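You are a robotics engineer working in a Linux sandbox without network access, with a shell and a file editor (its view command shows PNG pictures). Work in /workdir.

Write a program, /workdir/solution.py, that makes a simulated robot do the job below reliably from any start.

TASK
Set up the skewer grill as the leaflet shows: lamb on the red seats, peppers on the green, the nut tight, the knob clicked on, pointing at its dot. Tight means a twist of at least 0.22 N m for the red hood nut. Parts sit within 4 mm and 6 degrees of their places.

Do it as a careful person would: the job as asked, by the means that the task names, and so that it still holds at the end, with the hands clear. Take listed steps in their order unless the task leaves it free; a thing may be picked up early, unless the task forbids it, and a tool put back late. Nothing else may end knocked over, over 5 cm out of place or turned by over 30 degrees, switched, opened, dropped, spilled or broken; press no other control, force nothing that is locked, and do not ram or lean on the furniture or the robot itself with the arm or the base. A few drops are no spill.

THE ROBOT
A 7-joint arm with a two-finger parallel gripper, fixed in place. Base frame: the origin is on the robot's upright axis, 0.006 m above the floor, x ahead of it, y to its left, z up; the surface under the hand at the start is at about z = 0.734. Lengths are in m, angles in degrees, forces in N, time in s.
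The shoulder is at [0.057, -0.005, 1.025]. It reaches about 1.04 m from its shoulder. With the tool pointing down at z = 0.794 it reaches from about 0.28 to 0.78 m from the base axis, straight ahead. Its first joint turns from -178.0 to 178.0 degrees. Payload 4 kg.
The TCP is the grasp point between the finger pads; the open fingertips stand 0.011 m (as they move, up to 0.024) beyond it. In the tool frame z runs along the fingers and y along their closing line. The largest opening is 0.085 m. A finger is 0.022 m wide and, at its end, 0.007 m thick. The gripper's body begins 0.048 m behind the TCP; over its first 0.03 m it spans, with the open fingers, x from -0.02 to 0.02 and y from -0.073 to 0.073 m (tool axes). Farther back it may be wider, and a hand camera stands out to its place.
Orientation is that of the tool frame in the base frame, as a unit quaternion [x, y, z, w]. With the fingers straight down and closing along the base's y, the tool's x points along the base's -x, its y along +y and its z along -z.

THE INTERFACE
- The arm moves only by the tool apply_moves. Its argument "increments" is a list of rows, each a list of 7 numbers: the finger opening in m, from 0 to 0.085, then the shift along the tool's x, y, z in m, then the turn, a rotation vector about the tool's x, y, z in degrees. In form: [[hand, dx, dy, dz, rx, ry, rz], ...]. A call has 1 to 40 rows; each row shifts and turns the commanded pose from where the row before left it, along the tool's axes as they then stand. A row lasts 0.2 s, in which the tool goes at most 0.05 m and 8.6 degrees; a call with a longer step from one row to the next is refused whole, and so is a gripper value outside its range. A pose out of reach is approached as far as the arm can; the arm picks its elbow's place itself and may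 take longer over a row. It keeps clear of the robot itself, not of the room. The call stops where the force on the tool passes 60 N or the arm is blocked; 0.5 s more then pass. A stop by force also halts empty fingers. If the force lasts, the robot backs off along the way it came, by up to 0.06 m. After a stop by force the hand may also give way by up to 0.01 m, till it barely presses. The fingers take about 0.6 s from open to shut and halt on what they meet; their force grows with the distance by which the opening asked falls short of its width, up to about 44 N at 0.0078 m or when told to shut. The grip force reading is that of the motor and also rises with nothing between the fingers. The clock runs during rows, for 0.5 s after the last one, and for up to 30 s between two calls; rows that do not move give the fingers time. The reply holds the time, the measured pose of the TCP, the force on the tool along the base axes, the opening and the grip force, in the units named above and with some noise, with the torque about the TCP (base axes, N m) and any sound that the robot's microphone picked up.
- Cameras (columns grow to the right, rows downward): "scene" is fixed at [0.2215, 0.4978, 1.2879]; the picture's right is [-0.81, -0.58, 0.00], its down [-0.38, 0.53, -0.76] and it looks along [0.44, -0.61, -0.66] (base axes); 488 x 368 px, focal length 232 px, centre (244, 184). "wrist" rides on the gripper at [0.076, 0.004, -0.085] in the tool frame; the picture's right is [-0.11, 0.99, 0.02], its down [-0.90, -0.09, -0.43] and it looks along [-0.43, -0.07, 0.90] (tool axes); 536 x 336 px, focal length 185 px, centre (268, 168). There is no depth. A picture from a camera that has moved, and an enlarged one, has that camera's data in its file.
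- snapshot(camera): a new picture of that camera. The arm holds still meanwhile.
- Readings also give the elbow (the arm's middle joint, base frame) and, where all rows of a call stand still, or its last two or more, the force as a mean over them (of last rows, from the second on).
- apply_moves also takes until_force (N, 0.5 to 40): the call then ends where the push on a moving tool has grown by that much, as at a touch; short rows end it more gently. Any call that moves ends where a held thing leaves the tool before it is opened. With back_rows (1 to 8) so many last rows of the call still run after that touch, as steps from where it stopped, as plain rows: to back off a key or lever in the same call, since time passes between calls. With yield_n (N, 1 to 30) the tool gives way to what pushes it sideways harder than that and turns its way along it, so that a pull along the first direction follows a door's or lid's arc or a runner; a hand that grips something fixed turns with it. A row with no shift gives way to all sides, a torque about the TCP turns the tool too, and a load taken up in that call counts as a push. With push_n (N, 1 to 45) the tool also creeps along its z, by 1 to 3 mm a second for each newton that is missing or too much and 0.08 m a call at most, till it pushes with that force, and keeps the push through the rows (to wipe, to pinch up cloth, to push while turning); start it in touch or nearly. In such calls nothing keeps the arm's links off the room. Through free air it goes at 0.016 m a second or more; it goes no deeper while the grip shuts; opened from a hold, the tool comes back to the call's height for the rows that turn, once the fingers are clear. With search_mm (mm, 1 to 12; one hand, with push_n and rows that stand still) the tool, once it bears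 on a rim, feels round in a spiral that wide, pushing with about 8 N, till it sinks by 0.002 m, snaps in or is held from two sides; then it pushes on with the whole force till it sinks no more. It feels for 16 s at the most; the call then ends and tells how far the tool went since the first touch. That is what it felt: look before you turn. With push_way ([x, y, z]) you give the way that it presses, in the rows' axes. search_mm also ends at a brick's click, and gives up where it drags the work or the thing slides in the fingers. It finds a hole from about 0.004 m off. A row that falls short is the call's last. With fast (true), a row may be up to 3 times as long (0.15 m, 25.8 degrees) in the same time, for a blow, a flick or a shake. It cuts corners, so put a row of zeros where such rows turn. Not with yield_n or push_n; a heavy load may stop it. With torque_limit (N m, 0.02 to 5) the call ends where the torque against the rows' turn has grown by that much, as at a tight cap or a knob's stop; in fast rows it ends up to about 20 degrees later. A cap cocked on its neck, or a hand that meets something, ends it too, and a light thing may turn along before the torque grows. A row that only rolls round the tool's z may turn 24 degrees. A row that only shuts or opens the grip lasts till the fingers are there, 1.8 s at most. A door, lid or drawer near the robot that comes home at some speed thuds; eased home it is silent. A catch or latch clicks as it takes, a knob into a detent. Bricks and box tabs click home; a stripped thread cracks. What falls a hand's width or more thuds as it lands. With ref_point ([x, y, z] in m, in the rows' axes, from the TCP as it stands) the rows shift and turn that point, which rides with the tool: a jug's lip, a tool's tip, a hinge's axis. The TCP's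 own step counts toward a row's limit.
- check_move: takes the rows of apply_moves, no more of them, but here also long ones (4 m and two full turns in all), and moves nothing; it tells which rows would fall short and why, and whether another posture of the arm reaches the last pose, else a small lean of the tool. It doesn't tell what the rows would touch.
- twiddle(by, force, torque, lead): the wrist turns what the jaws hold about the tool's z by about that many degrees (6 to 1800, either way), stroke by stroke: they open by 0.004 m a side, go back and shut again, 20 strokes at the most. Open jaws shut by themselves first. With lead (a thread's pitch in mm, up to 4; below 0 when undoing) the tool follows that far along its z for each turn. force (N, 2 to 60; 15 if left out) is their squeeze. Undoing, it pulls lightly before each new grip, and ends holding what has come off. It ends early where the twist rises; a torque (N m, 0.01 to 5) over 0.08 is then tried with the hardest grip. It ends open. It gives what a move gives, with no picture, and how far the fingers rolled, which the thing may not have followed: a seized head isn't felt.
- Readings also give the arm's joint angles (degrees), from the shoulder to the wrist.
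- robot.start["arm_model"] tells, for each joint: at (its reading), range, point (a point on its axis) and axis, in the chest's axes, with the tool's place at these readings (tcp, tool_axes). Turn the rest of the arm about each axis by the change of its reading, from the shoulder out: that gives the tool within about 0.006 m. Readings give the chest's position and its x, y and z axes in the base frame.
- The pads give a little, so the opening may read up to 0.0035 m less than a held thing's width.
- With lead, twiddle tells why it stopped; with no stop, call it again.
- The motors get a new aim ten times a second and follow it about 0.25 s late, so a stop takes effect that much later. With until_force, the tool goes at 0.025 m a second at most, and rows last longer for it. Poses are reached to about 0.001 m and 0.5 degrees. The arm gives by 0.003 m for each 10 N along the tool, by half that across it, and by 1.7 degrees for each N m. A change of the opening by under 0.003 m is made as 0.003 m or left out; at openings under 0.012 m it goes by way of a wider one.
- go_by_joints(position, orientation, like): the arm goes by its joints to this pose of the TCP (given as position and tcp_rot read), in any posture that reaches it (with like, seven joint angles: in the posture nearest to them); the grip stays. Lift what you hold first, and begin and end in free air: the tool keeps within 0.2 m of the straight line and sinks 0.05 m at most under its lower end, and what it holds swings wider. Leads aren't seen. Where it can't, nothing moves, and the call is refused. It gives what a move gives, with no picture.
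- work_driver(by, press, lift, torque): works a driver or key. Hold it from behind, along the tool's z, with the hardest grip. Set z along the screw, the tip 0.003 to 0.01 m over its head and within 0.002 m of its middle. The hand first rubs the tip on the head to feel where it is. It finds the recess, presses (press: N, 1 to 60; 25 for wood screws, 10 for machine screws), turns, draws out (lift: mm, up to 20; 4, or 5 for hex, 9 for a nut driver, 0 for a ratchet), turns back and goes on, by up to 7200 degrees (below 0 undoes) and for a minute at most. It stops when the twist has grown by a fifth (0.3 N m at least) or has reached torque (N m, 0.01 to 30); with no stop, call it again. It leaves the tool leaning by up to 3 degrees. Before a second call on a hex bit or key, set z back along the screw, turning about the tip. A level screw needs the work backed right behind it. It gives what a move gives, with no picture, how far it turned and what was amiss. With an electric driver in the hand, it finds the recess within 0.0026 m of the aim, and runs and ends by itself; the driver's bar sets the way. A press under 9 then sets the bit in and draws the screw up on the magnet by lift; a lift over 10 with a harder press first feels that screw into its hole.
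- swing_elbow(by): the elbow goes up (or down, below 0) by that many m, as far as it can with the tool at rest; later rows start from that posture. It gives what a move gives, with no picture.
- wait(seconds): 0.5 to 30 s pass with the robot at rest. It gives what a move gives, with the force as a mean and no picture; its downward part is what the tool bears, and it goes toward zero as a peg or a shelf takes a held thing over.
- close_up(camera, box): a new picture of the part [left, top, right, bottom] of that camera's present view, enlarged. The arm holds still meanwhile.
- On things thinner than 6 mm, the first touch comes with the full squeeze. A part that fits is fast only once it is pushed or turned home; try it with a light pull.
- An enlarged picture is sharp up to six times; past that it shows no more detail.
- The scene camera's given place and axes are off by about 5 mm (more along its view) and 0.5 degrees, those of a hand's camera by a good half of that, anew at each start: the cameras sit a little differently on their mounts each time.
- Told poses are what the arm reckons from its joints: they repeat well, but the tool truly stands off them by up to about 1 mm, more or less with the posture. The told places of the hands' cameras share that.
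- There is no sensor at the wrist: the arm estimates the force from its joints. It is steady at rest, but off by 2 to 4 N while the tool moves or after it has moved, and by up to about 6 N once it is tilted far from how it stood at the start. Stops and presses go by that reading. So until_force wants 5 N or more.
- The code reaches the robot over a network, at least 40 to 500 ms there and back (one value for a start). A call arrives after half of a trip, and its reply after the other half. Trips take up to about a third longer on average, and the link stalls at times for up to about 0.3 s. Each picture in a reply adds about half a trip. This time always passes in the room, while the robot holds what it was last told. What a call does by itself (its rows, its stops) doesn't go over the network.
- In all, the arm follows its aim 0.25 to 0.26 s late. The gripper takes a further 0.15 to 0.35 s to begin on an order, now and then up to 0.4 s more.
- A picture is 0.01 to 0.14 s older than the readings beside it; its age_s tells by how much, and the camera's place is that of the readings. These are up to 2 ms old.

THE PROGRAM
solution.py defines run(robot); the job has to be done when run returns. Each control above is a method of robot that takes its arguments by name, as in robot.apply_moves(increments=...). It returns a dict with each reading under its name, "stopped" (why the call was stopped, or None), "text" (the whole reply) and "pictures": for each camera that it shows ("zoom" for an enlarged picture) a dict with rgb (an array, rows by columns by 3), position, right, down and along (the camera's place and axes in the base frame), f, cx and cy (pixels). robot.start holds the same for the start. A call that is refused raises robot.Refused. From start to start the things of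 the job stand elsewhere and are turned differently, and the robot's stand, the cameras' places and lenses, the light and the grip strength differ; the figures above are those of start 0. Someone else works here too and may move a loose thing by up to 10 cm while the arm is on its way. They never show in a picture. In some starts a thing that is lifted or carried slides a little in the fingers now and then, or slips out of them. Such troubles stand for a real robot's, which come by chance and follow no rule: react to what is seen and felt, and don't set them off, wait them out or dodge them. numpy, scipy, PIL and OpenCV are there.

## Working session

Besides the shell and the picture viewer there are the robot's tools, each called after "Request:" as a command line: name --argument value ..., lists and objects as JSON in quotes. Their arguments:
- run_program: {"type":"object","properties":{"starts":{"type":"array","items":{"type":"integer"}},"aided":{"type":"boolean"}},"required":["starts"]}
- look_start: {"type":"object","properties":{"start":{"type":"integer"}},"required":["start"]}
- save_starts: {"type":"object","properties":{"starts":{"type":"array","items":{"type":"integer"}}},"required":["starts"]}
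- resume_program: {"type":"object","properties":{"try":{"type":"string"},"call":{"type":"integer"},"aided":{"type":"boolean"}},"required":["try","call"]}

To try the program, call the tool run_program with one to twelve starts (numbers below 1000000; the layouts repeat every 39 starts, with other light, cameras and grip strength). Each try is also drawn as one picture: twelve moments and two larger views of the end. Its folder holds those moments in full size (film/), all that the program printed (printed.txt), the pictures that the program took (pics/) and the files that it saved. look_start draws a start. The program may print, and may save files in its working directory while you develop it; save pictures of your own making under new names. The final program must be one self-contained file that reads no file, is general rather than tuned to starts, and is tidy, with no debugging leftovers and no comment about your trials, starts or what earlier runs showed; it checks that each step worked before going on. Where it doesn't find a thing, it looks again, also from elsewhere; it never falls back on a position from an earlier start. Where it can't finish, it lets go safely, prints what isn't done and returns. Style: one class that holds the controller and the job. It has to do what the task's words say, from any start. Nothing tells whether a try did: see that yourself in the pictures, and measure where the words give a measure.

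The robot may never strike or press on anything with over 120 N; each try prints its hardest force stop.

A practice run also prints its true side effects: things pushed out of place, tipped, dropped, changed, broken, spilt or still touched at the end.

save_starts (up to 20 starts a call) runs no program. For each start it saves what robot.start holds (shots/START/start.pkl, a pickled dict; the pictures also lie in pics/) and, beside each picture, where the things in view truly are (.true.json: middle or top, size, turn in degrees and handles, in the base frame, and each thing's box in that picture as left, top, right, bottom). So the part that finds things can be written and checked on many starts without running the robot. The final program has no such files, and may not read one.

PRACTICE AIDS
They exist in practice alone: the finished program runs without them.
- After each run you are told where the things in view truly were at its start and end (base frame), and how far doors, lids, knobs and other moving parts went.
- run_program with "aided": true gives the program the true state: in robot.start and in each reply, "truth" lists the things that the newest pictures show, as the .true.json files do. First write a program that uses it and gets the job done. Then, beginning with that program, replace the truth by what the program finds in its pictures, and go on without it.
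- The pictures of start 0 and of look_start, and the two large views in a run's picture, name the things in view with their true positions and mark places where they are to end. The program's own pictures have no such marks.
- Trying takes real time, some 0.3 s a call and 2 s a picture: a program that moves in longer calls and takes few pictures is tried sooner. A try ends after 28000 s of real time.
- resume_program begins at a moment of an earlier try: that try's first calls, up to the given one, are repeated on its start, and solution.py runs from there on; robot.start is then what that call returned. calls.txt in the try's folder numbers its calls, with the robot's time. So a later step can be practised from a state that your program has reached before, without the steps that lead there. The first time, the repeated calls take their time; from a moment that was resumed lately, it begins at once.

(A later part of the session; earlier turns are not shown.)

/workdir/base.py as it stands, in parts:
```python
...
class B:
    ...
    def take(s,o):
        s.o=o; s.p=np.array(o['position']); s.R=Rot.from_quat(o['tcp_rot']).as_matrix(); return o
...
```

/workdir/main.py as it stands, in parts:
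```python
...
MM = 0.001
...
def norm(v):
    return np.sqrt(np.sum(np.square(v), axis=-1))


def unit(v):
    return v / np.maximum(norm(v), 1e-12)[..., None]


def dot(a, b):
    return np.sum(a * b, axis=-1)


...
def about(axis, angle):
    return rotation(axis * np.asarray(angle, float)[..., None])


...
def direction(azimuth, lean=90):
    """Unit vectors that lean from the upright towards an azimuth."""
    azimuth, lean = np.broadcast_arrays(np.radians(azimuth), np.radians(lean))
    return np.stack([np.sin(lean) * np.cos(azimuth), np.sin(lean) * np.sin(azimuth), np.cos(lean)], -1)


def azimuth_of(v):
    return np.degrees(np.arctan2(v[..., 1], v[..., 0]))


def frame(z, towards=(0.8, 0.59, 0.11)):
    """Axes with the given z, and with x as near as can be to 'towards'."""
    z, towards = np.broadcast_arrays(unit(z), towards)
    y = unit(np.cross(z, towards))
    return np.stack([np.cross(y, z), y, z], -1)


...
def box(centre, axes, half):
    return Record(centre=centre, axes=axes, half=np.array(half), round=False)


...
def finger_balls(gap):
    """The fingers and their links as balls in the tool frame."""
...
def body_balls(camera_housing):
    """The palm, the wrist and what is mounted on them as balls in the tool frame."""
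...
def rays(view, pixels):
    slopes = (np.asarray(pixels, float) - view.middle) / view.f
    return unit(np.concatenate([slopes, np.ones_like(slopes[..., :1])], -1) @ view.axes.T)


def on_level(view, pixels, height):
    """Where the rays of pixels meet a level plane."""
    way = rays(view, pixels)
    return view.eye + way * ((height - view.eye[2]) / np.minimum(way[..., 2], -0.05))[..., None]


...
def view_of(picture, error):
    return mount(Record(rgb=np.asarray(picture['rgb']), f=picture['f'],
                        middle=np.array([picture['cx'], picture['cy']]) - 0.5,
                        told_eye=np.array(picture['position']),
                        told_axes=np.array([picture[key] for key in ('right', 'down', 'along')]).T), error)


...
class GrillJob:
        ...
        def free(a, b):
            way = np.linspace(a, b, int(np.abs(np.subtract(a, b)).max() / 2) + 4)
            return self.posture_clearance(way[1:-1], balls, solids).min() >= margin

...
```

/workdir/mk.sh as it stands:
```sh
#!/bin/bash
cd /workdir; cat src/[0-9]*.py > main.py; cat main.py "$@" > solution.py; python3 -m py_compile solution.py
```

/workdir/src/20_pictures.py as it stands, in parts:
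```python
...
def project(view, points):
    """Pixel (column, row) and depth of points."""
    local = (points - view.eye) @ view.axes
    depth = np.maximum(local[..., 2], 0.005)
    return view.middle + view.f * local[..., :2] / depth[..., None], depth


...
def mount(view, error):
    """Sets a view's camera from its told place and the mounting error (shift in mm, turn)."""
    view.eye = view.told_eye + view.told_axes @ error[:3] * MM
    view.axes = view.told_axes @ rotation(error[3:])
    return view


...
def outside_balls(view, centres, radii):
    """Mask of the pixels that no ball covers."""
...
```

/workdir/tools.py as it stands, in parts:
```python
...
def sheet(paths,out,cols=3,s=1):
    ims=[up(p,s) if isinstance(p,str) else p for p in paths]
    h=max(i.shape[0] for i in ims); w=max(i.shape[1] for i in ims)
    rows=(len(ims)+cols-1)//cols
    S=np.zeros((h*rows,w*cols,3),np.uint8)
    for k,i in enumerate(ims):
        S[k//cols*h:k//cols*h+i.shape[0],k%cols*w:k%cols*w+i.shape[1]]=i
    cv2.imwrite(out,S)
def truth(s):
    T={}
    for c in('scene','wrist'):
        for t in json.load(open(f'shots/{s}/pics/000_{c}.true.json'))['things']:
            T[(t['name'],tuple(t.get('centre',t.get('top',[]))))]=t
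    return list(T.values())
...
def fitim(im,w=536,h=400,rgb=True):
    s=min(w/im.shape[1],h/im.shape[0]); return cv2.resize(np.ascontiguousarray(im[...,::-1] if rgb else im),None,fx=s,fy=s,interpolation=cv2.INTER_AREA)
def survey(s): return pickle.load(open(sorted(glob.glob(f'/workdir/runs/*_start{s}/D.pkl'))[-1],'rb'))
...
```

View /workdir/v/a.png

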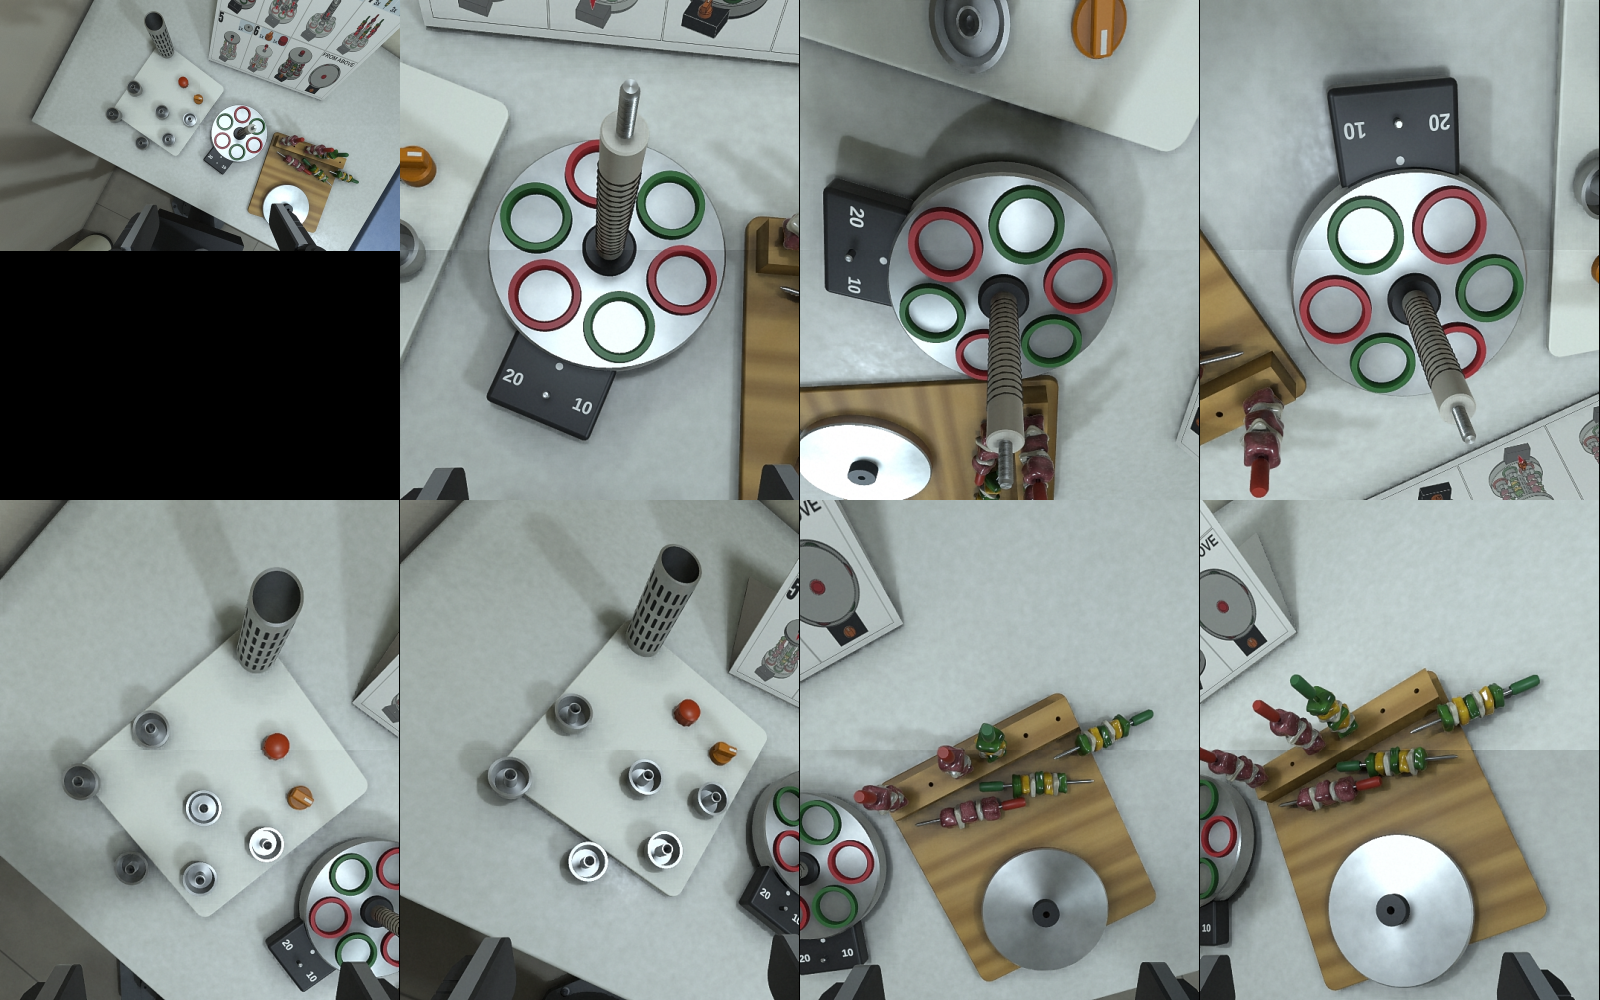

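```bash
cd /workdir; cat >> src/20_pictures.py <<'E'

def joined(tiles, axis):
    """Tiles put side by side, their exposures matched at the seams."""
    gains = [1.0]
    for a, b in itertools.pairwise(tiles):
        gains.append(gains[-1] * np.median((np.take(a, [-2, -1], axis).mean((axis, 2)) + 1)
                                           / (np.take(b, [0, 1], axis).mean((axis, 2)) + 1)))
    return np.concatenate([tile * (gain / max(gains)) for tile, gain in zip(tiles, gains)], axis)


def sample(image, pixels):
    """Values of an image between its pixels; zero outside."""
    flat = pixels.reshape(-1, 2).astype(np.float32)
    padded = np.pad(flat, ((0, 256 - len(flat) % 256), (0, 0))).reshape(-1, 256, 2)
    values = cv2.remap(image, padded, None, cv2.INTER_LINEAR).reshape((-1,) + image.shape[2:])
    return values[:len(flat)].reshape(pixels.shape[:-1] + image.shape[2:])


def edge_field(image, blur):
    """Edges as vectors: twice their normal's angle, and their squared slope against the noise."""
    smooth = cv2.GaussianBlur(image, (0, 0), blur)
    dx, dy = (cv2.Scharr(smooth, cv2.CV_32F, *order, scale=1 / 32) for order in ((1, 0), (0, 1)))
    field = np.dstack([np.sum(dx * dx - dy * dy, -1), np.sum(2 * dx * dy, -1)])
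    return field / np.float32(9 * np.percentile(norm(field[::4, ::4]), 35) + (0.004 / blur) ** 2)


def prepare(view):
    view.tones = np.sqrt(np.float32(view.rgb) / 255 + np.float32(0.03))
    view.edges = edge_field(view.tones, 0.9)
    view.fields = {}
    return view


def soft_edges(view, blur):
    """Edge directions at a blur (pixels), of about unit length wherever an edge is distinct."""
    level = max(round(2 * np.log2(blur)), 0)
    if level not in view.fields:
        blur = 2 ** (level / 2)
        field = edge_field(view.tones, max(0.9, blur / 2))
        power = norm(field)
        field = field / (power + 1 + 0.3 * cv2.blur(power, (int(5 * blur) | 1,) * 2))[..., None]
        view.fields[level] = cv2.GaussianBlur(field, (0, 0), blur * 0.6) * view.free[..., None]
    return view.fields[level]

E
cat > src/30_shapes.py <<'E'

# ---------------------------------------------------------------- shapes and their outlines

def turned(profile, at=(0, 0, 0), drawn=True):
    """A piece turned about z. Its profile (radius, height; mm) runs with the material to its left."""
    profile = np.array(profile) * MM
    along = unit(np.diff(profile, axis=0))
    return Record(profile=profile, normals=along[:, ::-1] * [1, -1], at=np.array(at) * MM, drawn=drawn)


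def block(low, high, drawn=True):
    """A box-shaped piece between two corners (mm)."""
    return Record(profile=None, half=np.subtract(high, low) * MM / 2, at=np.add(high, low) * MM / 2, drawn=drawn)


def stroke(start, end, outward, spacing):
    count = max(int(norm(end - start) / spacing + 0.5), 0)
    points = start + np.outer((np.arange(count) + 0.5) / max(count, 1), end - start)
    return np.hstack([points, np.tile(np.append(unit(end - start), outward), (count, 1))])


def piece_edges(piece, eye, spacing):
    """Rows of point, tangent and outward normal along a piece's creases and silhouette."""
    rows = [np.zeros((0, 9))]
    if piece.profile is None:
        for i, (a, b) in itertools.product(range(3), itertools.product((-1, 1), repeat=2)):
            corner, along = np.roll([0, a, b], i), np.roll([1, 0, 0], i)
            rows.append(stroke((corner - along) * piece.half, (corner + along) * piece.half, corner, spacing))
        return np.vstack(rows)
    for start, end, normal in zip(piece.profile, piece.profile[1:], piece.normals):
        across = normal[0] * norm(eye[:2])
        offset = normal @ start - normal[1] * eye[2]
        if abs(offset) < across:
            for side in (-1, 1):
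                plane = np.array([direction(azimuth_of(eye) + side * np.degrees(np.arccos(offset / across))), Z])
                rows.append(stroke(start @ plane, end @ plane, normal @ plane, spacing))
    for (radius, height), before, after in zip(piece.profile[1:], piece.normals, piece.normals[1:]):
        if before @ after < 0.9:
            out = direction(np.linspace(0, 360, max(int(6.3 * radius / spacing), 6), endpoint=False))
            lean = unit(before + after)
            rows.append(np.hstack([radius * out + height * Z, np.cross(Z, out), lean[0] * out + lean[1] * Z]))
    return np.vstack(rows)


def hidden_by(piece, points, eye):
    """Whether a piece stands between points and the eye."""
    start, way = points - piece.at, unit(eye - points)
    if piece.profile is None:
        steps = (np.array([-piece.half, piece.half])[:, None] - start) / (way + 1e-12)
        enters, leaves = steps.min(0).max(1), steps.max(0).min(1)
        return (enters < leaves) & (leaves > 0)
    first, span = piece.profile[:-1, None], np.diff(piece.profile, axis=0)[:, None]
    radial, axial = piece.normals.T[..., None]
    offset = dot(piece.normals[:, None], first) - axial * start[:, 2]
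    a = radial ** 2 * dot(way[:, :2], way[:, :2]) - (axial * way[:, 2]) ** 2
    b = radial ** 2 * dot(way[:, :2], start[:, :2]) + offset * axial * way[:, 2]
    c = radial ** 2 * dot(start[:, :2], start[:, :2]) - offset ** 2
    root = np.sqrt(np.maximum(b * b - a * c, 0))
    steps = np.array([-b - root, -b + root]) / (a + 1e-15)
    hits = start + steps[..., None] * way
    hits = np.stack([norm(hits[..., :2]), hits[..., 2]], -1) - first
    miss = norm(hits - span * np.clip(dot(hits, span) / dot(span, span), 0, 1)[..., None])
    return np.any((miss < 1e-6) & (steps > 0), (0, 1))


def outline(shape, eye, spacing):
    """Points and tangents of a shape's edges that are seen from an eye in its own frame."""
    rows = np.vstack([piece_edges(piece, eye - piece.at, spacing) + np.append(piece.at, np.zeros(6))
                      for piece in shape if piece.drawn])
    for piece in shape:
        rows = rows[~hidden_by(piece, rows[:, :3] + 0.3 * MM * rows[:, 6:], eye)]
    return rows[:, :3], rows[:, 3:6]

E
cat > src/40_fit.py <<'E'

# ---------------------------------------------------------------- fitting shapes to pictures

def thing(kind, origin, axes, scale):
    return Record(kind=kind, origin=origin, axes=axes, scale=scale, score=0.0)


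def changed(record, **fields):
    return Record(**{**vars(record), **fields})


def in_room(part, points):
    return part.origin + part.scale * np.asarray(points) @ part.axes.T


def in_part(part, points):
    return (points - part.origin) @ part.axes / part.scale


def in_sight(view, points, others):
    """Whether points are in the picture and behind neither the hand nor other things."""
    seen = sample(view.free, project(view, points)[0]) > 0.9
    for other in others:
        local, eye = in_part(other, points), in_part(other, view.eye)
        for piece in other.kind.shape:
            seen &= ~hidden_by(piece, local, eye)
    return seen


def trace(view, part, others=(), spacing=None):
    """A part's outline in a view: its points, their pixels and normals, and which are in sight."""
    points, tangents = outline(part.kind.shape, in_part(part, view.eye), spacing or part.kind.spacing)
    pixels, ahead = (project(view, in_room(part, p))[0] for p in (points, points + 1e-5 * tangents))
    return points, pixels, unit(ahead - pixels)[:, ::-1] * [1, -1], in_sight(view, in_room(part, points), others)


def doubled(normals):
    return np.stack([normals[..., 0] ** 2 - normals[..., 1] ** 2, 2 * normals[..., 0] * normals[..., 1]], -1)


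def pixels_per_metre(view, point):
    return view.f / max(project(view, point)[1], 0.06)


def nearest_edges(view, pixels, normals, reach):
    """Along each normal, the offset (pixels) to the likeliest edge within reach, and its weight."""
    offsets = np.arange(-np.ceil(reach) - 1, np.ceil(reach) + 1.1, 0.5)
    field = sample(view.edges, pixels[:, None] + offsets[:, None] * normals[:, None])
    slope = np.sqrt(np.maximum(dot(field, doubled(normals)[:, None]) - 0.6 * norm(field), 0) / 0.4)
    left, here, right = slope[:, :-2], slope[:, 1:-1], slope[:, 2:]
    merit = ((here > left) & (here >= right)) * here / (here + 3) * np.exp(-(offsets[1:-1] / reach) ** 2)
    best = np.arange(len(pixels)), merit.argmax(1)
    fine = 0.25 * (right - left)[best] / np.maximum((2 * here - left - right)[best], 1e-6)
    return offsets[1:-1][best[1]] + np.clip(fine, -0.5, 0.5), (merit[best] > 0) * here[best] ** 2 / (here[best] ** 2 + 3)


def edge_targets(views, part, reach, others):
    """For each view: outline points, normals, where along them the edges lie, and the tolerance."""
    targets = []
    for view in views:
        points, pixels, normals, seen = trace(view, part, others)
        points, pixels, normals = points[seen], pixels[seen], normals[seen]
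        span = np.clip(reach * pixels_per_metre(view, part.origin), 1.5, 25)
        offsets, weights = nearest_edges(view, pixels, normals, span)
        targets.append(Record(view=view, points=points, normals=normals, weights=weights, span=span,
                              places=dot(pixels, normals) + offsets))
    return targets


def solve(targets, locate, spread, value, extra=None):
    """Robust least squares for values, each about 'spread' from zero, that put outlines on edges."""
    def misses(trial):
        return np.concatenate([(dot(locate(trial, t.view, t.points), t.normals) - t.places) * 3 / t.span
                               for t in targets] + [trial / spread, extra(trial) if extra else []])

    trust = np.concatenate([t.weights for t in targets])
    miss = misses(value)
    slopes = np.array([(misses(value + step) - miss) / step.sum() for step in np.diag(spread * 1e-4)]).T
    change = np.zeros(len(value))
    for _ in range(5):
        now = miss + slopes @ change
        weights = np.ones(len(miss))
        weights[:len(trust)] = trust / (1 + (now[:len(trust)] / 1.5) ** 2) ** 2
        weighted = slopes.T * weights
        change -= np.linalg.solve(weighted @ slopes, weighted @ now)
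    return value + change


def edge_score(views, part, others=()):
    """The share of a part's outline that lies on edges; much of it out of sight counts against it."""
    total = count = 0
    for view in views:
        _, pixels, normals, seen = trace(view, part, others)
        span = max(0.7 * MM * pixels_per_metre(view, part.origin), 1.0)
        offsets, weights = nearest_edges(view, pixels[seen], normals[seen], 1.5 * span)
        total += np.sum(weights * np.exp(-0.5 * (offsets / span) ** 2))
        count += seen.sum() + 0.03 * len(seen)
    return total / max(count, 1)


def drawn(view, parts, others=(), zoom=1):
    im = cv2.resize(np.ascontiguousarray(np.uint8(view.rgb[..., ::-1])), None, fx=zoom, fy=zoom, interpolation=cv2.INTER_CUBIC)
    for part in parts:
        _, pixels, _, seen = trace(view, part, [o for o in others if o is not part])
        for u in (pixels[seen] + .5) * zoom:
            im[int(u[1]), int(u[0])] = (255, 255, 0)
    return im

E
cat > dev/common.py <<'E'
import sys,time; sys.path.insert(0,'/workdir')
from tools import *; from main import *
np.set_printoptions(precision=3,suppress=True,linewidth=200)
def load(s):
    D=survey(s); cam=D.pop('camera')
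    for v in D.values():
        h,w=v.rgb.shape[:2]
        v.rgb=joined([joined(np.split(r.astype(np.float32),w//536,1),1) for r in np.split(v.rgb,h//336,0)],0)
        B=np.vstack([finger_balls(v.gap),body_balls(cam.eye-.04*cam.axes[:,2])[:3]])
        v.free=np.float32(outside_balls(v,v.tool_position+B[:,:3]@v.tool_axes.T,B[:,3]+.003)); prepare(v)
    return D
def grill_truth(s):
    g=[t for t in truth(s) if t['name']=='skewer grill'][0]; k=(g['size'][2]/.228+g['size'][0]/.196+g['size'][1]/.248)/3
    G=np.array(g['centre'])+direction(g['yaw']+90)*.026*k; G[2]=g['foot_top_z'][0]
    return G,g['yaw']-90,k
E
cat > dev/m_grill.py <<'E'
from common import *
def kind(R=66,ro=26,ri=20,zb=36,h=6):
    return Record(spacing=.003,shape=[turned([(ri+1,0),(ro,0),(ro,h),(ri,h),(ri,0),(ri+1,0)],R*direction(a)+zb*Z) for a in range(30,360,60)]+[turned([(0,0),(14,0),(14,228),(0,228)],drawn=False)])
out={}
for s in map(int,sys.argv[1:]):
    D=load(s); G,yaw,k=grill_truth(s); V=[D['cal%d'%i] for i in range(4)]
    dim=np.array([66,26,20,36,6.]); val=np.zeros(14); spread=np.array([3,3,3,.3,.3,.3, 5,5,10,3, 5,5,5,5.])
    def part(v): return thing(kind(*(dim+np.r_[v[10:13],0,v[13]])),G+v[6:9]*MM,about(Z,yaw+v[9]),k)
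    for reach in (8,8,6,6,4,4,3,2,2,1,1,1):
        for v in V: mount(v,val[:6])
        p0=part(val); T=edge_targets(V,p0,reach*MM,()); d0=dim+np.r_[val[10:13],0,val[13]]; v0=val.copy()
        def locate(v,view,P):
            c=direction(np.round((azimuth_of(P)-30)/60)*60+30); rel=(P-c*d0[0]*MM)*(X+Y); outer=norm(rel)>(d0[1]+d0[2])/2*MM; top=P[:,2]>(d0[3]+d0[4]/2)*MM; d=(v-v0)*MM
            P=P+c*d[10]+unit(rel)*np.where(outer,d[11],d[12])[:,None]+np.outer(top,Z)*d[13]
            return project(mount(changed(view),v[:6]),in_room(thing(None,G+v[6:9]*MM,about(Z,yaw+v[9]),k),P))[0]
        val=solve(T,locate,spread,val)
    for v in D.values(): mount(v,val[:6])
    print(s,k,val[:10],dim+np.r_[val[10:13],0,val[13]],[round(edge_score([v],part(val)),2) for v in V])
    out[s]=(val[:6],part(val))
sheet([drawn(v,[part(val)])[:,:536] for v in V[:3]],'v/a.png',3)
pickle.dump(out,open('dev/cal.pkl','wb'))
E
./mk.sh dev/survey.py; python3 dev/m_grill.py 2 0
```

```text
2 0.9507822936758178 [-1.536 -3.177 -0.218 -0.195  0.086  0.262 -0.789  0.843  4.801 -0.742] [63.312 24.623 24.623 36.     0.001] [np.float64(0.55), np.float64(0.56), np.float64(0.54), np.float64(0.59)]
0 1.0356974425310588 [-3.647  1.302  2.379  0.038  0.554 -0.01  -0.157  0.191  4.288  0.067] [63.982 28.995 20.893 36.     6.   ] [np.float64(0.64), np.float64(0.57), np.float64(0.58), np.float64(0.6)]
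```

View /workdir/v/a.png

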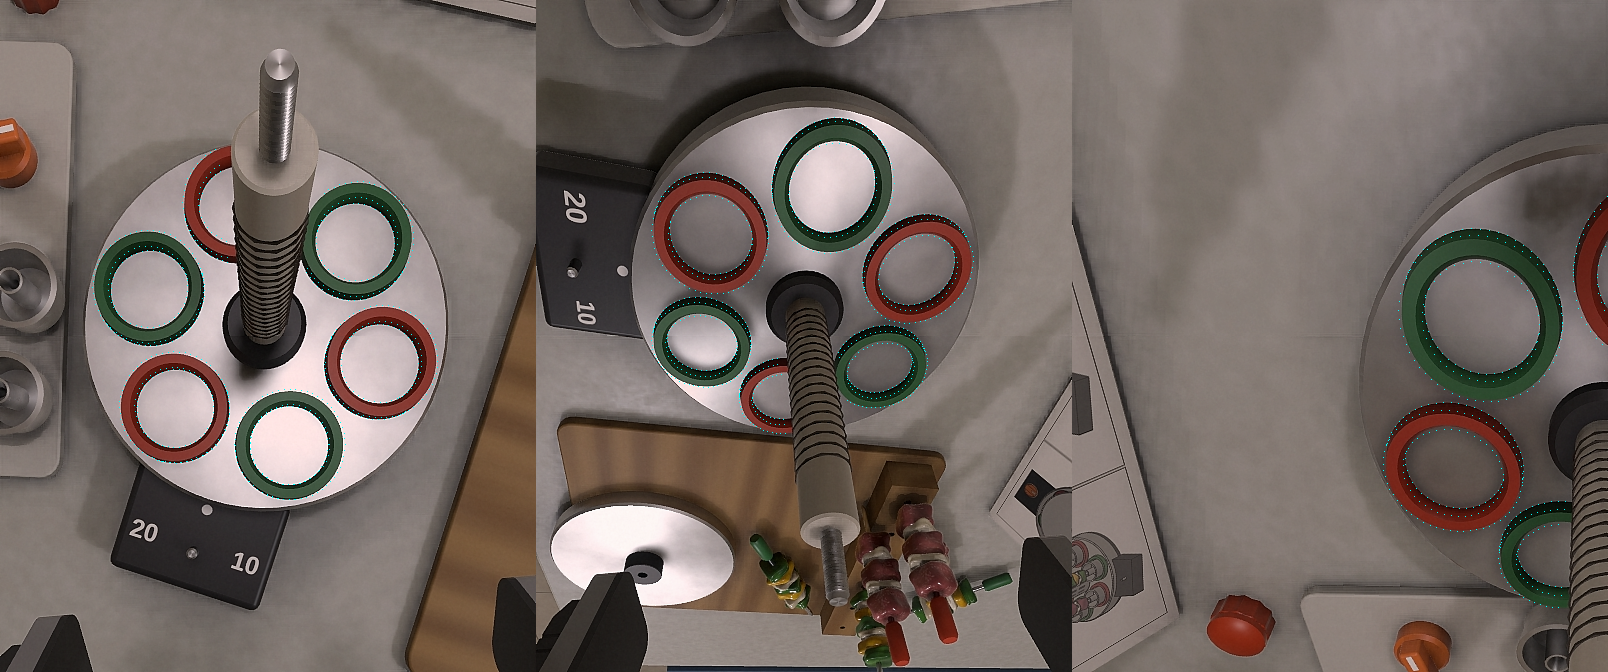

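```bash
cd /workdir; sed -i 's/dim=np.array(\[66,26,20,36,6.\])/dim=np.array([64,29,21,40,7.])/' dev/m_grill.py; python3 dev/m_grill.py 2 0
cat >> dev/common.py <<'E'
def old_views():
    err,g=pickle.load(open('dev/cal.pkl','rb'))[0]; O={}
    for tag,p,R,pic in pickle.load(open('runs/006_start0/D.pkl','rb')):
        v=view_of(pic,err); v.free=np.ones(v.rgb.shape[:2],np.float32); O.setdefault(tag,[]).append(prepare(v))
    D=load(0)
    for v in D.values(): mount(v,err)
    return O,D,g
def circles(V,o,k,rs,zs,n=12):
    r,z=np.meshgrid(rs,zs); d=direction(np.arange(0,360,6)); S=0
    P=o+k*MM*(r[...,None,None]*d+z[...,None,None]*Z)
    for v in V:
        u=project(v,P)[0]; nn=unit(project(v,P+1e-5*np.cross(Z,d))[0]-u)[...,::-1]*[1,-1]; f=sample(v.edges,u); e=np.maximum(dot(f,doubled(nn))-.8*norm(f),0)*5
        S=S+np.log1p(e).mean(-1)/len(V)
    pk=np.argwhere(S==ndimage.maximum_filter(S,7)); pk=sorted(pk,key=lambda i:-S[tuple(i)])[:n]
    print(' '.join('(%.2f,%.2f):%.1f'%(r[tuple(i)],z[tuple(i)],S[tuple(i)]) for i in pk))
def plane_img(v,o,ex,ey,xr,yr,k,ppm=4,step=5):
    x,y=np.meshgrid(np.arange(xr[0],xr[1],1/ppm),np.arange(yr[1],yr[0],-1/ppm))
    u=project(v,o+k*MM*(x[...,None]*ex+y[...,None]*ey))[0].astype(np.float32)
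    im=cv2.remap(np.uint8(np.clip(v.rgb*1.3,0,255))[...,::-1].copy(),u,None,cv2.INTER_CUBIC)
    for a in range(xr[0],xr[1],step):
        for b in range(yr[1],yr[0],-step):
            cv2.circle(im,(int((a-xr[0])*ppm),int((yr[1]-b)*ppm)),1 if a%(2*step)==0 and b%(2*step)==0 else 0,(255,255,0),-1)
    for a in range(xr[0],xr[1],2*step): cv2.putText(im,str(a),(int((a-xr[0])*ppm),10),0,.35,(0,255,255))
    for b in range(yr[1],yr[0],-2*step): cv2.putText(im,str(b),(0,int((yr[1]-b)*ppm)+4),0,.35,(0,255,255))
    return im
def side_img(v,o,xr,yr,k,ppm=4,step=5,ax=Z): return plane_img(v,o,unit(np.cross(ax,v.eye-o)),ax,xr,yr,k,ppm,step)
def tri(V,px):
    A=0;b=0
    for v,u in zip(V,px): d=rays(v,u); M=np.eye(3)-np.outer(d,d); A=A+M; b=b+M@v.eye
    return np.linalg.solve(A,b)
def fitpos(V,part,reaches=(4,3,2,2,1,1,.5,.5)):
    for r in reaches:
        val=solve(edge_targets(V,part,r*MM,()),lambda v,view,P:project(view,in_room(part,P)+v)[0],np.full(3,.01),np.zeros(3)); part=changed(part,origin=part.origin+val)
    return part
def ringkind(*rs): return Record(spacing=.001,shape=[turned([(r,-.01),(r,0),(r-.01,0)]) for r in rs])
E
cat > dev/m2.py <<'E'
from common import *
O,D,g=old_views(); k=g.scale; C=[D['cal%d'%i] for i in range(4)]
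print('base');circles(C+O['grill'],g.origin,k,np.arange(85,102,.25),np.arange(-3,45,.25),5)
print('collar');circles(C+O['grill'],g.origin,k,np.arange(15,30,.25),np.arange(35,60,.25),5)
print('stud');circles(O['stud']+C,g.origin,k,np.arange(2,15,.1),np.arange(190,235,.25),6)
cup=fitpos(O['cup'],thing(ringkind(23,19.5),np.array([.572,.265,.774]),np.eye(3),k)); print('cup',cup.origin*1e3)
circles(O['cup'],cup.origin,k,np.arange(2,26,.1),np.arange(-33,5,.2),9)
hood=fitpos(O['hood'],thing(ringkind(17,4.5),np.array([.362,-.246,.775]),np.eye(3),k)); print('hood',hood.origin*1e3)
circles(O['hood']+[D['R1'],D['R2']],hood.origin,k,np.r_[3:20:.2,80:92:.2],np.arange(-33,5,.2),7)
gu=fitpos(O['guard'],thing(ringkind(26,23),np.array([.809,.316,.869]),np.eye(3),k)); print('guard',gu.origin*1e3)
circles(O['guard'],gu.origin,k,np.arange(18,28,.1),np.arange(-5,5,.2),3)
nut=fitpos(O['nut'],thing(ringkind(15.5),np.array([.764,.164,.754]),np.eye(3),k)); print('nut',nut.origin*1e3)
circles(O['nut'],nut.origin,k,np.arange(10,20,.1),np.arange(-25,5,.2),5)
B=O['box']
print('shaft top',in_part(g,tri([B[0],B[2],B[4],B[5]],[(278.5,196),(247.5,198),(282.5,32),(292,99)]))*1e3,'dot',in_part(g,tri([B[0],B[2],B[4],B[5]],[(259,299.5),(164.5,246),(256,118.5),(308,195.5)]))*1e3)
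K=O['knob']; a=tri(K,[(285.5,199.5),(267.5,227),(294,232)]); b=tri(K,[(349.5,176.5),(329,243),(349,202)]); print(a*1e3,b*1e3)
ex=unit((a-b)*(X+Y)); kn=thing(None,a-ex*.0135,frame(Z,ex),k); 
ims=[plane_img(B[0],in_room(g,[0,0,.034]),g.axes[:,1],-g.axes[:,0],(-50,50),(-160,-80),k,5),side_img(O['stud'][4],g.origin,(-20,20),(180,240),k,7),side_img(C[1],in_room(g,[.122,0,0]),(-10,10),(20,50),k,13),
 plane_img(K[0],kn.origin,ex,kn.axes[:,1],(-20,20),(-20,20),k,10),side_img(K[2],kn.origin,(-20,20),(-50,20),k,6),side_img(O['guard'][2],gu.origin,(-40,40),(-180,40),k,2,10),side_img(O['nut'][2],nut.origin,(-20,20),(-40,20),k,7)]
h=max(i.shape[0] for i in ims); cv2.imwrite('v/a.png',np.hstack([np.pad(i,((0,h-i.shape[0]),(0,2),(0,0))) for i in ims]))
E
python3 dev/m2.py
```

```text
2 0.9507822936758178 [-4.204  3.671 -8.83   0.6    1.015 -1.503 -1.254  0.732  5.633  1.479] [63.391 27.676 22.859 40.    10.039] [np.float64(0.29), np.float64(0.74), np.float64(0.76), np.float64(0.79)]
0 1.0356974425310588 [-3.647  1.276  2.42   0.036  0.557 -0.016 -0.156  0.192  0.15   0.073] [63.972 28.994 20.884 40.     0.001] [np.float64(0.77), np.float64(0.66), np.float64(0.65), np.float64(0.7)]
base
(96.00,39.75):4.2 (97.75,36.50):3.0 (98.25,16.00):1.6 (98.25,19.75):1.6 (98.50,6.25):1.1
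collar
(22.25,41.50):4.3 (22.00,45.25):4.2 (19.25,50.00):2.2 (27.00,54.50):0.6 (27.75,56.75):0.6
stud
(11.00,198.50):2.8 (3.00,227.50):2.8 (3.90,225.00):1.8 (10.00,199.50):1.2 (3.90,199.25):1.1 (2.80,194.00):0.8
cup [571.417 265.478 768.464]
(19.70,-0.20):5.2 (23.00,-0.20):3.4 (5.90,4.80):2.6 (16.70,-20.00):2.6 (7.10,4.80):1.9 (23.10,-3.20):1.8 (19.90,-4.00):1.8 (22.60,3.60):1.8 (6.60,0.40):1.7
hood [ 362.552 -245.173  776.117]
(4.60,-0.40):5.3 (17.80,-0.60):4.8 (85.80,-15.40):4.4 (19.00,-12.40):3.4 (17.80,-26.00):1.6 (17.60,-27.20):1.6 (17.40,-32.60):1.4
guard [808.406 316.345 868.296]
(22.90,0.00):6.2 (26.00,0.00):2.2 (18.10,-4.80):0.6
nut [762.999 164.209 753.513]
(16.00,-0.40):3.4 (19.00,-9.00):0.9 (15.20,-5.60):0.9 (16.70,-17.60):0.8 (19.60,-11.20):0.8
shaft top [127.     -0.084  41.594] dot [102.558  -0.181  30.382]
[657.136 163.814 770.106] [654.471 175.127 770.303]
```

View /workdir/v/a.png

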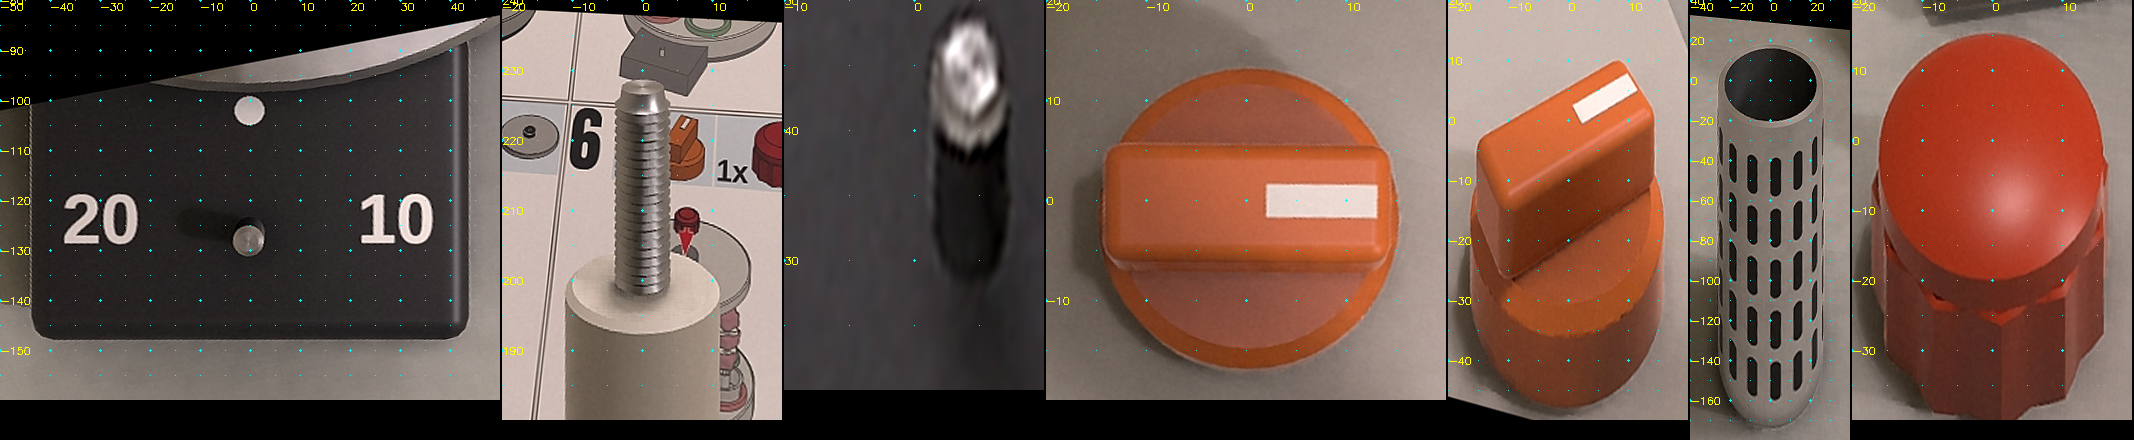

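```bash
cd /workdir; cat > dev/m3.py <<'E'
from common import *
O,D,g=old_views(); k=g.scale; C=[D['cal%d'%i] for i in range(4)]
print('ring');circles(C+O['grill'],in_room(g,direction(30)*.064),k,np.arange(18,32,.2),np.arange(38,55,.2),6)
P=O['pep']; V=[P[0],P[2]]
tip=tri(V,[(201,46),(166,249)]); top=tri(V,[(339,297),(410,49)]); print(tip*1e3,top*1e3,norm(top-tip)/k)
ax=unit(top-tip)
ims=[side_img(v,tip,(-25,25),(-5,160),k,4.5,5,ax) for v in V]
L=O['lamb']; t2=tri([L[0],L[2]],[(217,178),(233,284)]); b2=on_level(L[2],(219,63),.7435); print(t2,b2,norm(t2-b2)/k)
ims+=[side_img(L[2],b2,(-25,25),(-5,160),k,4.5,5,unit(t2-b2))]
ims+=[plane_img(D['R0'],np.array([0,0,.7435]),-Y,X,(100,480),(250,720),1,1.6,10)]
ims+=[fitim(D['leaf'].rgb,1072,672)[:,250:850].astype(np.uint8)]
h=max(i.shape[0] for i in ims); cv2.imwrite('v/a.png',np.hstack([np.pad(i,((0,h-i.shape[0]),(0,2),(0,0))) for i in ims]))
print('holes',[tri(V,p)*1e3 for p in([(127.5,21.5),(166.5,302.5)],[(111,103),(242,292)],[(75,281),(399.5,268)])], 'corner',tri(V,[(166,-8),(124,283)]),tri(V,[(203,21),(125,248)]))
print(on_level(P[2],[(124,283),(147,325)],.7715), on_level(L[2],[(338,79),(0,124)],.7715),on_level(L[2],[(329,49),(0,88)],.7435),on_level(P[2],[(125,248)],.7435))
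E
python3 dev/m3.py
```

```text
ring
(20.60,41.20):5.9 (29.00,40.40):5.0 (28.20,46.60):4.9 (23.00,47.00):4.0 (20.60,50.60):3.7 (23.60,38.00):2.6
[ 522.81  -377.704  765.213] [ 477.545 -227.508  755.777] 0.15173546114078407
[ 0.595 -0.21   0.896] [ 0.584 -0.21   0.744] 0.1473041812352951
holes [array([ 556.129, -399.542,  772.719]), array([ 568.846, -354.417,  773.014]), array([ 593.776, -264.711,  773.101])] corner [ 0.538 -0.419  0.764] [ 0.531 -0.414  0.744]
[[ 0.53  -0.411  0.771]
 [ 0.572 -0.425  0.771]] [[ 0.606 -0.148  0.771]
 [ 0.543 -0.331  0.771]] [[ 0.606 -0.15   0.744]
 [ 0.539 -0.333  0.744]] [[ 0.531 -0.413  0.744]]
```

View /workdir/v/a.png

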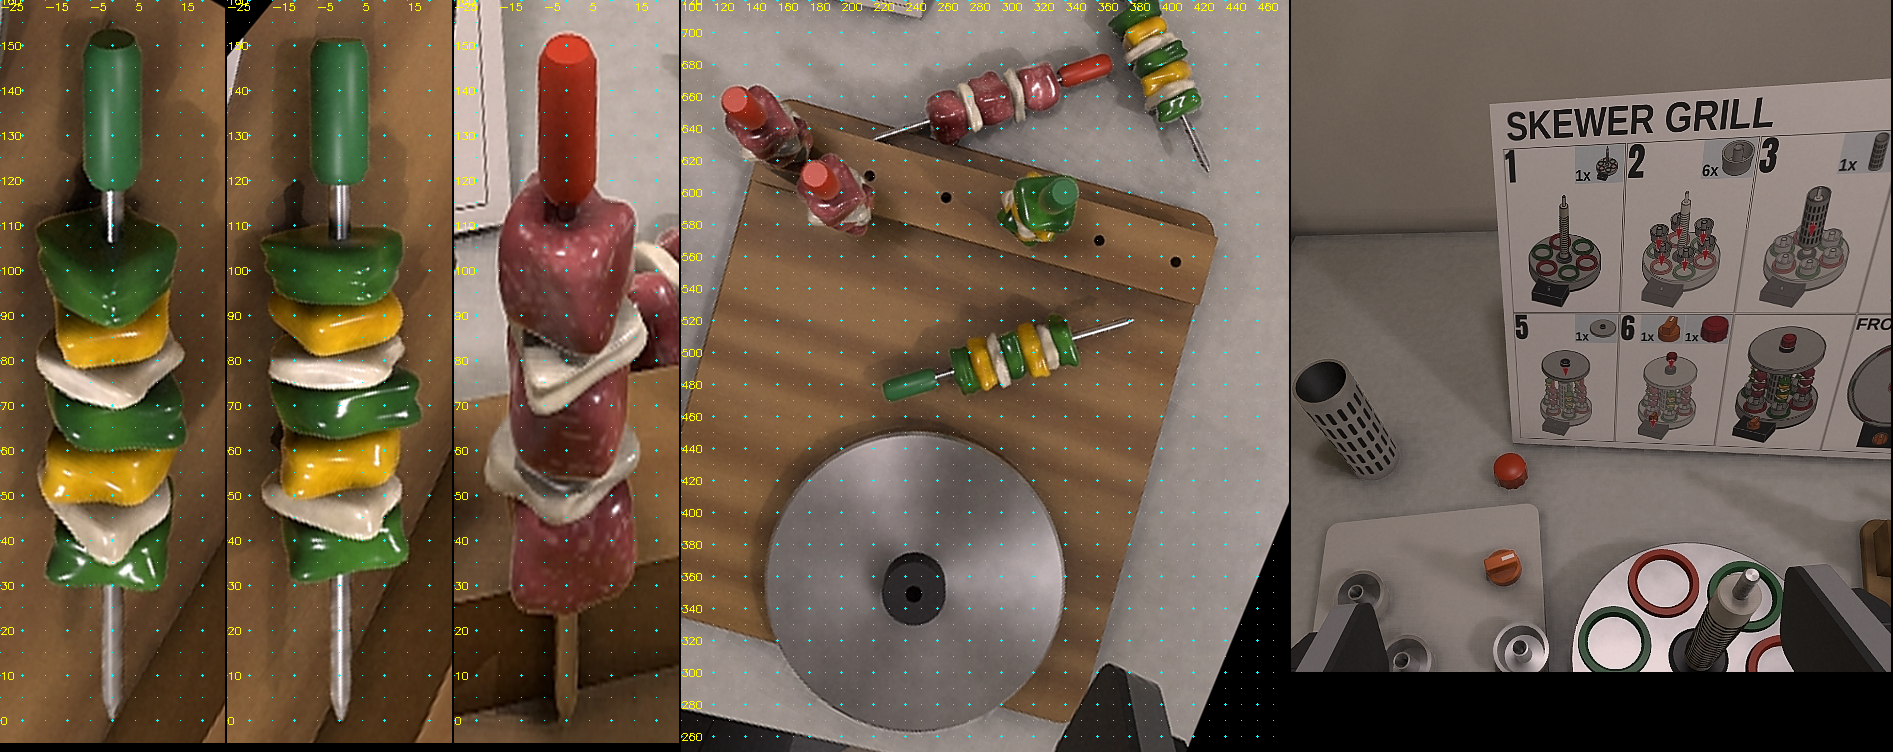

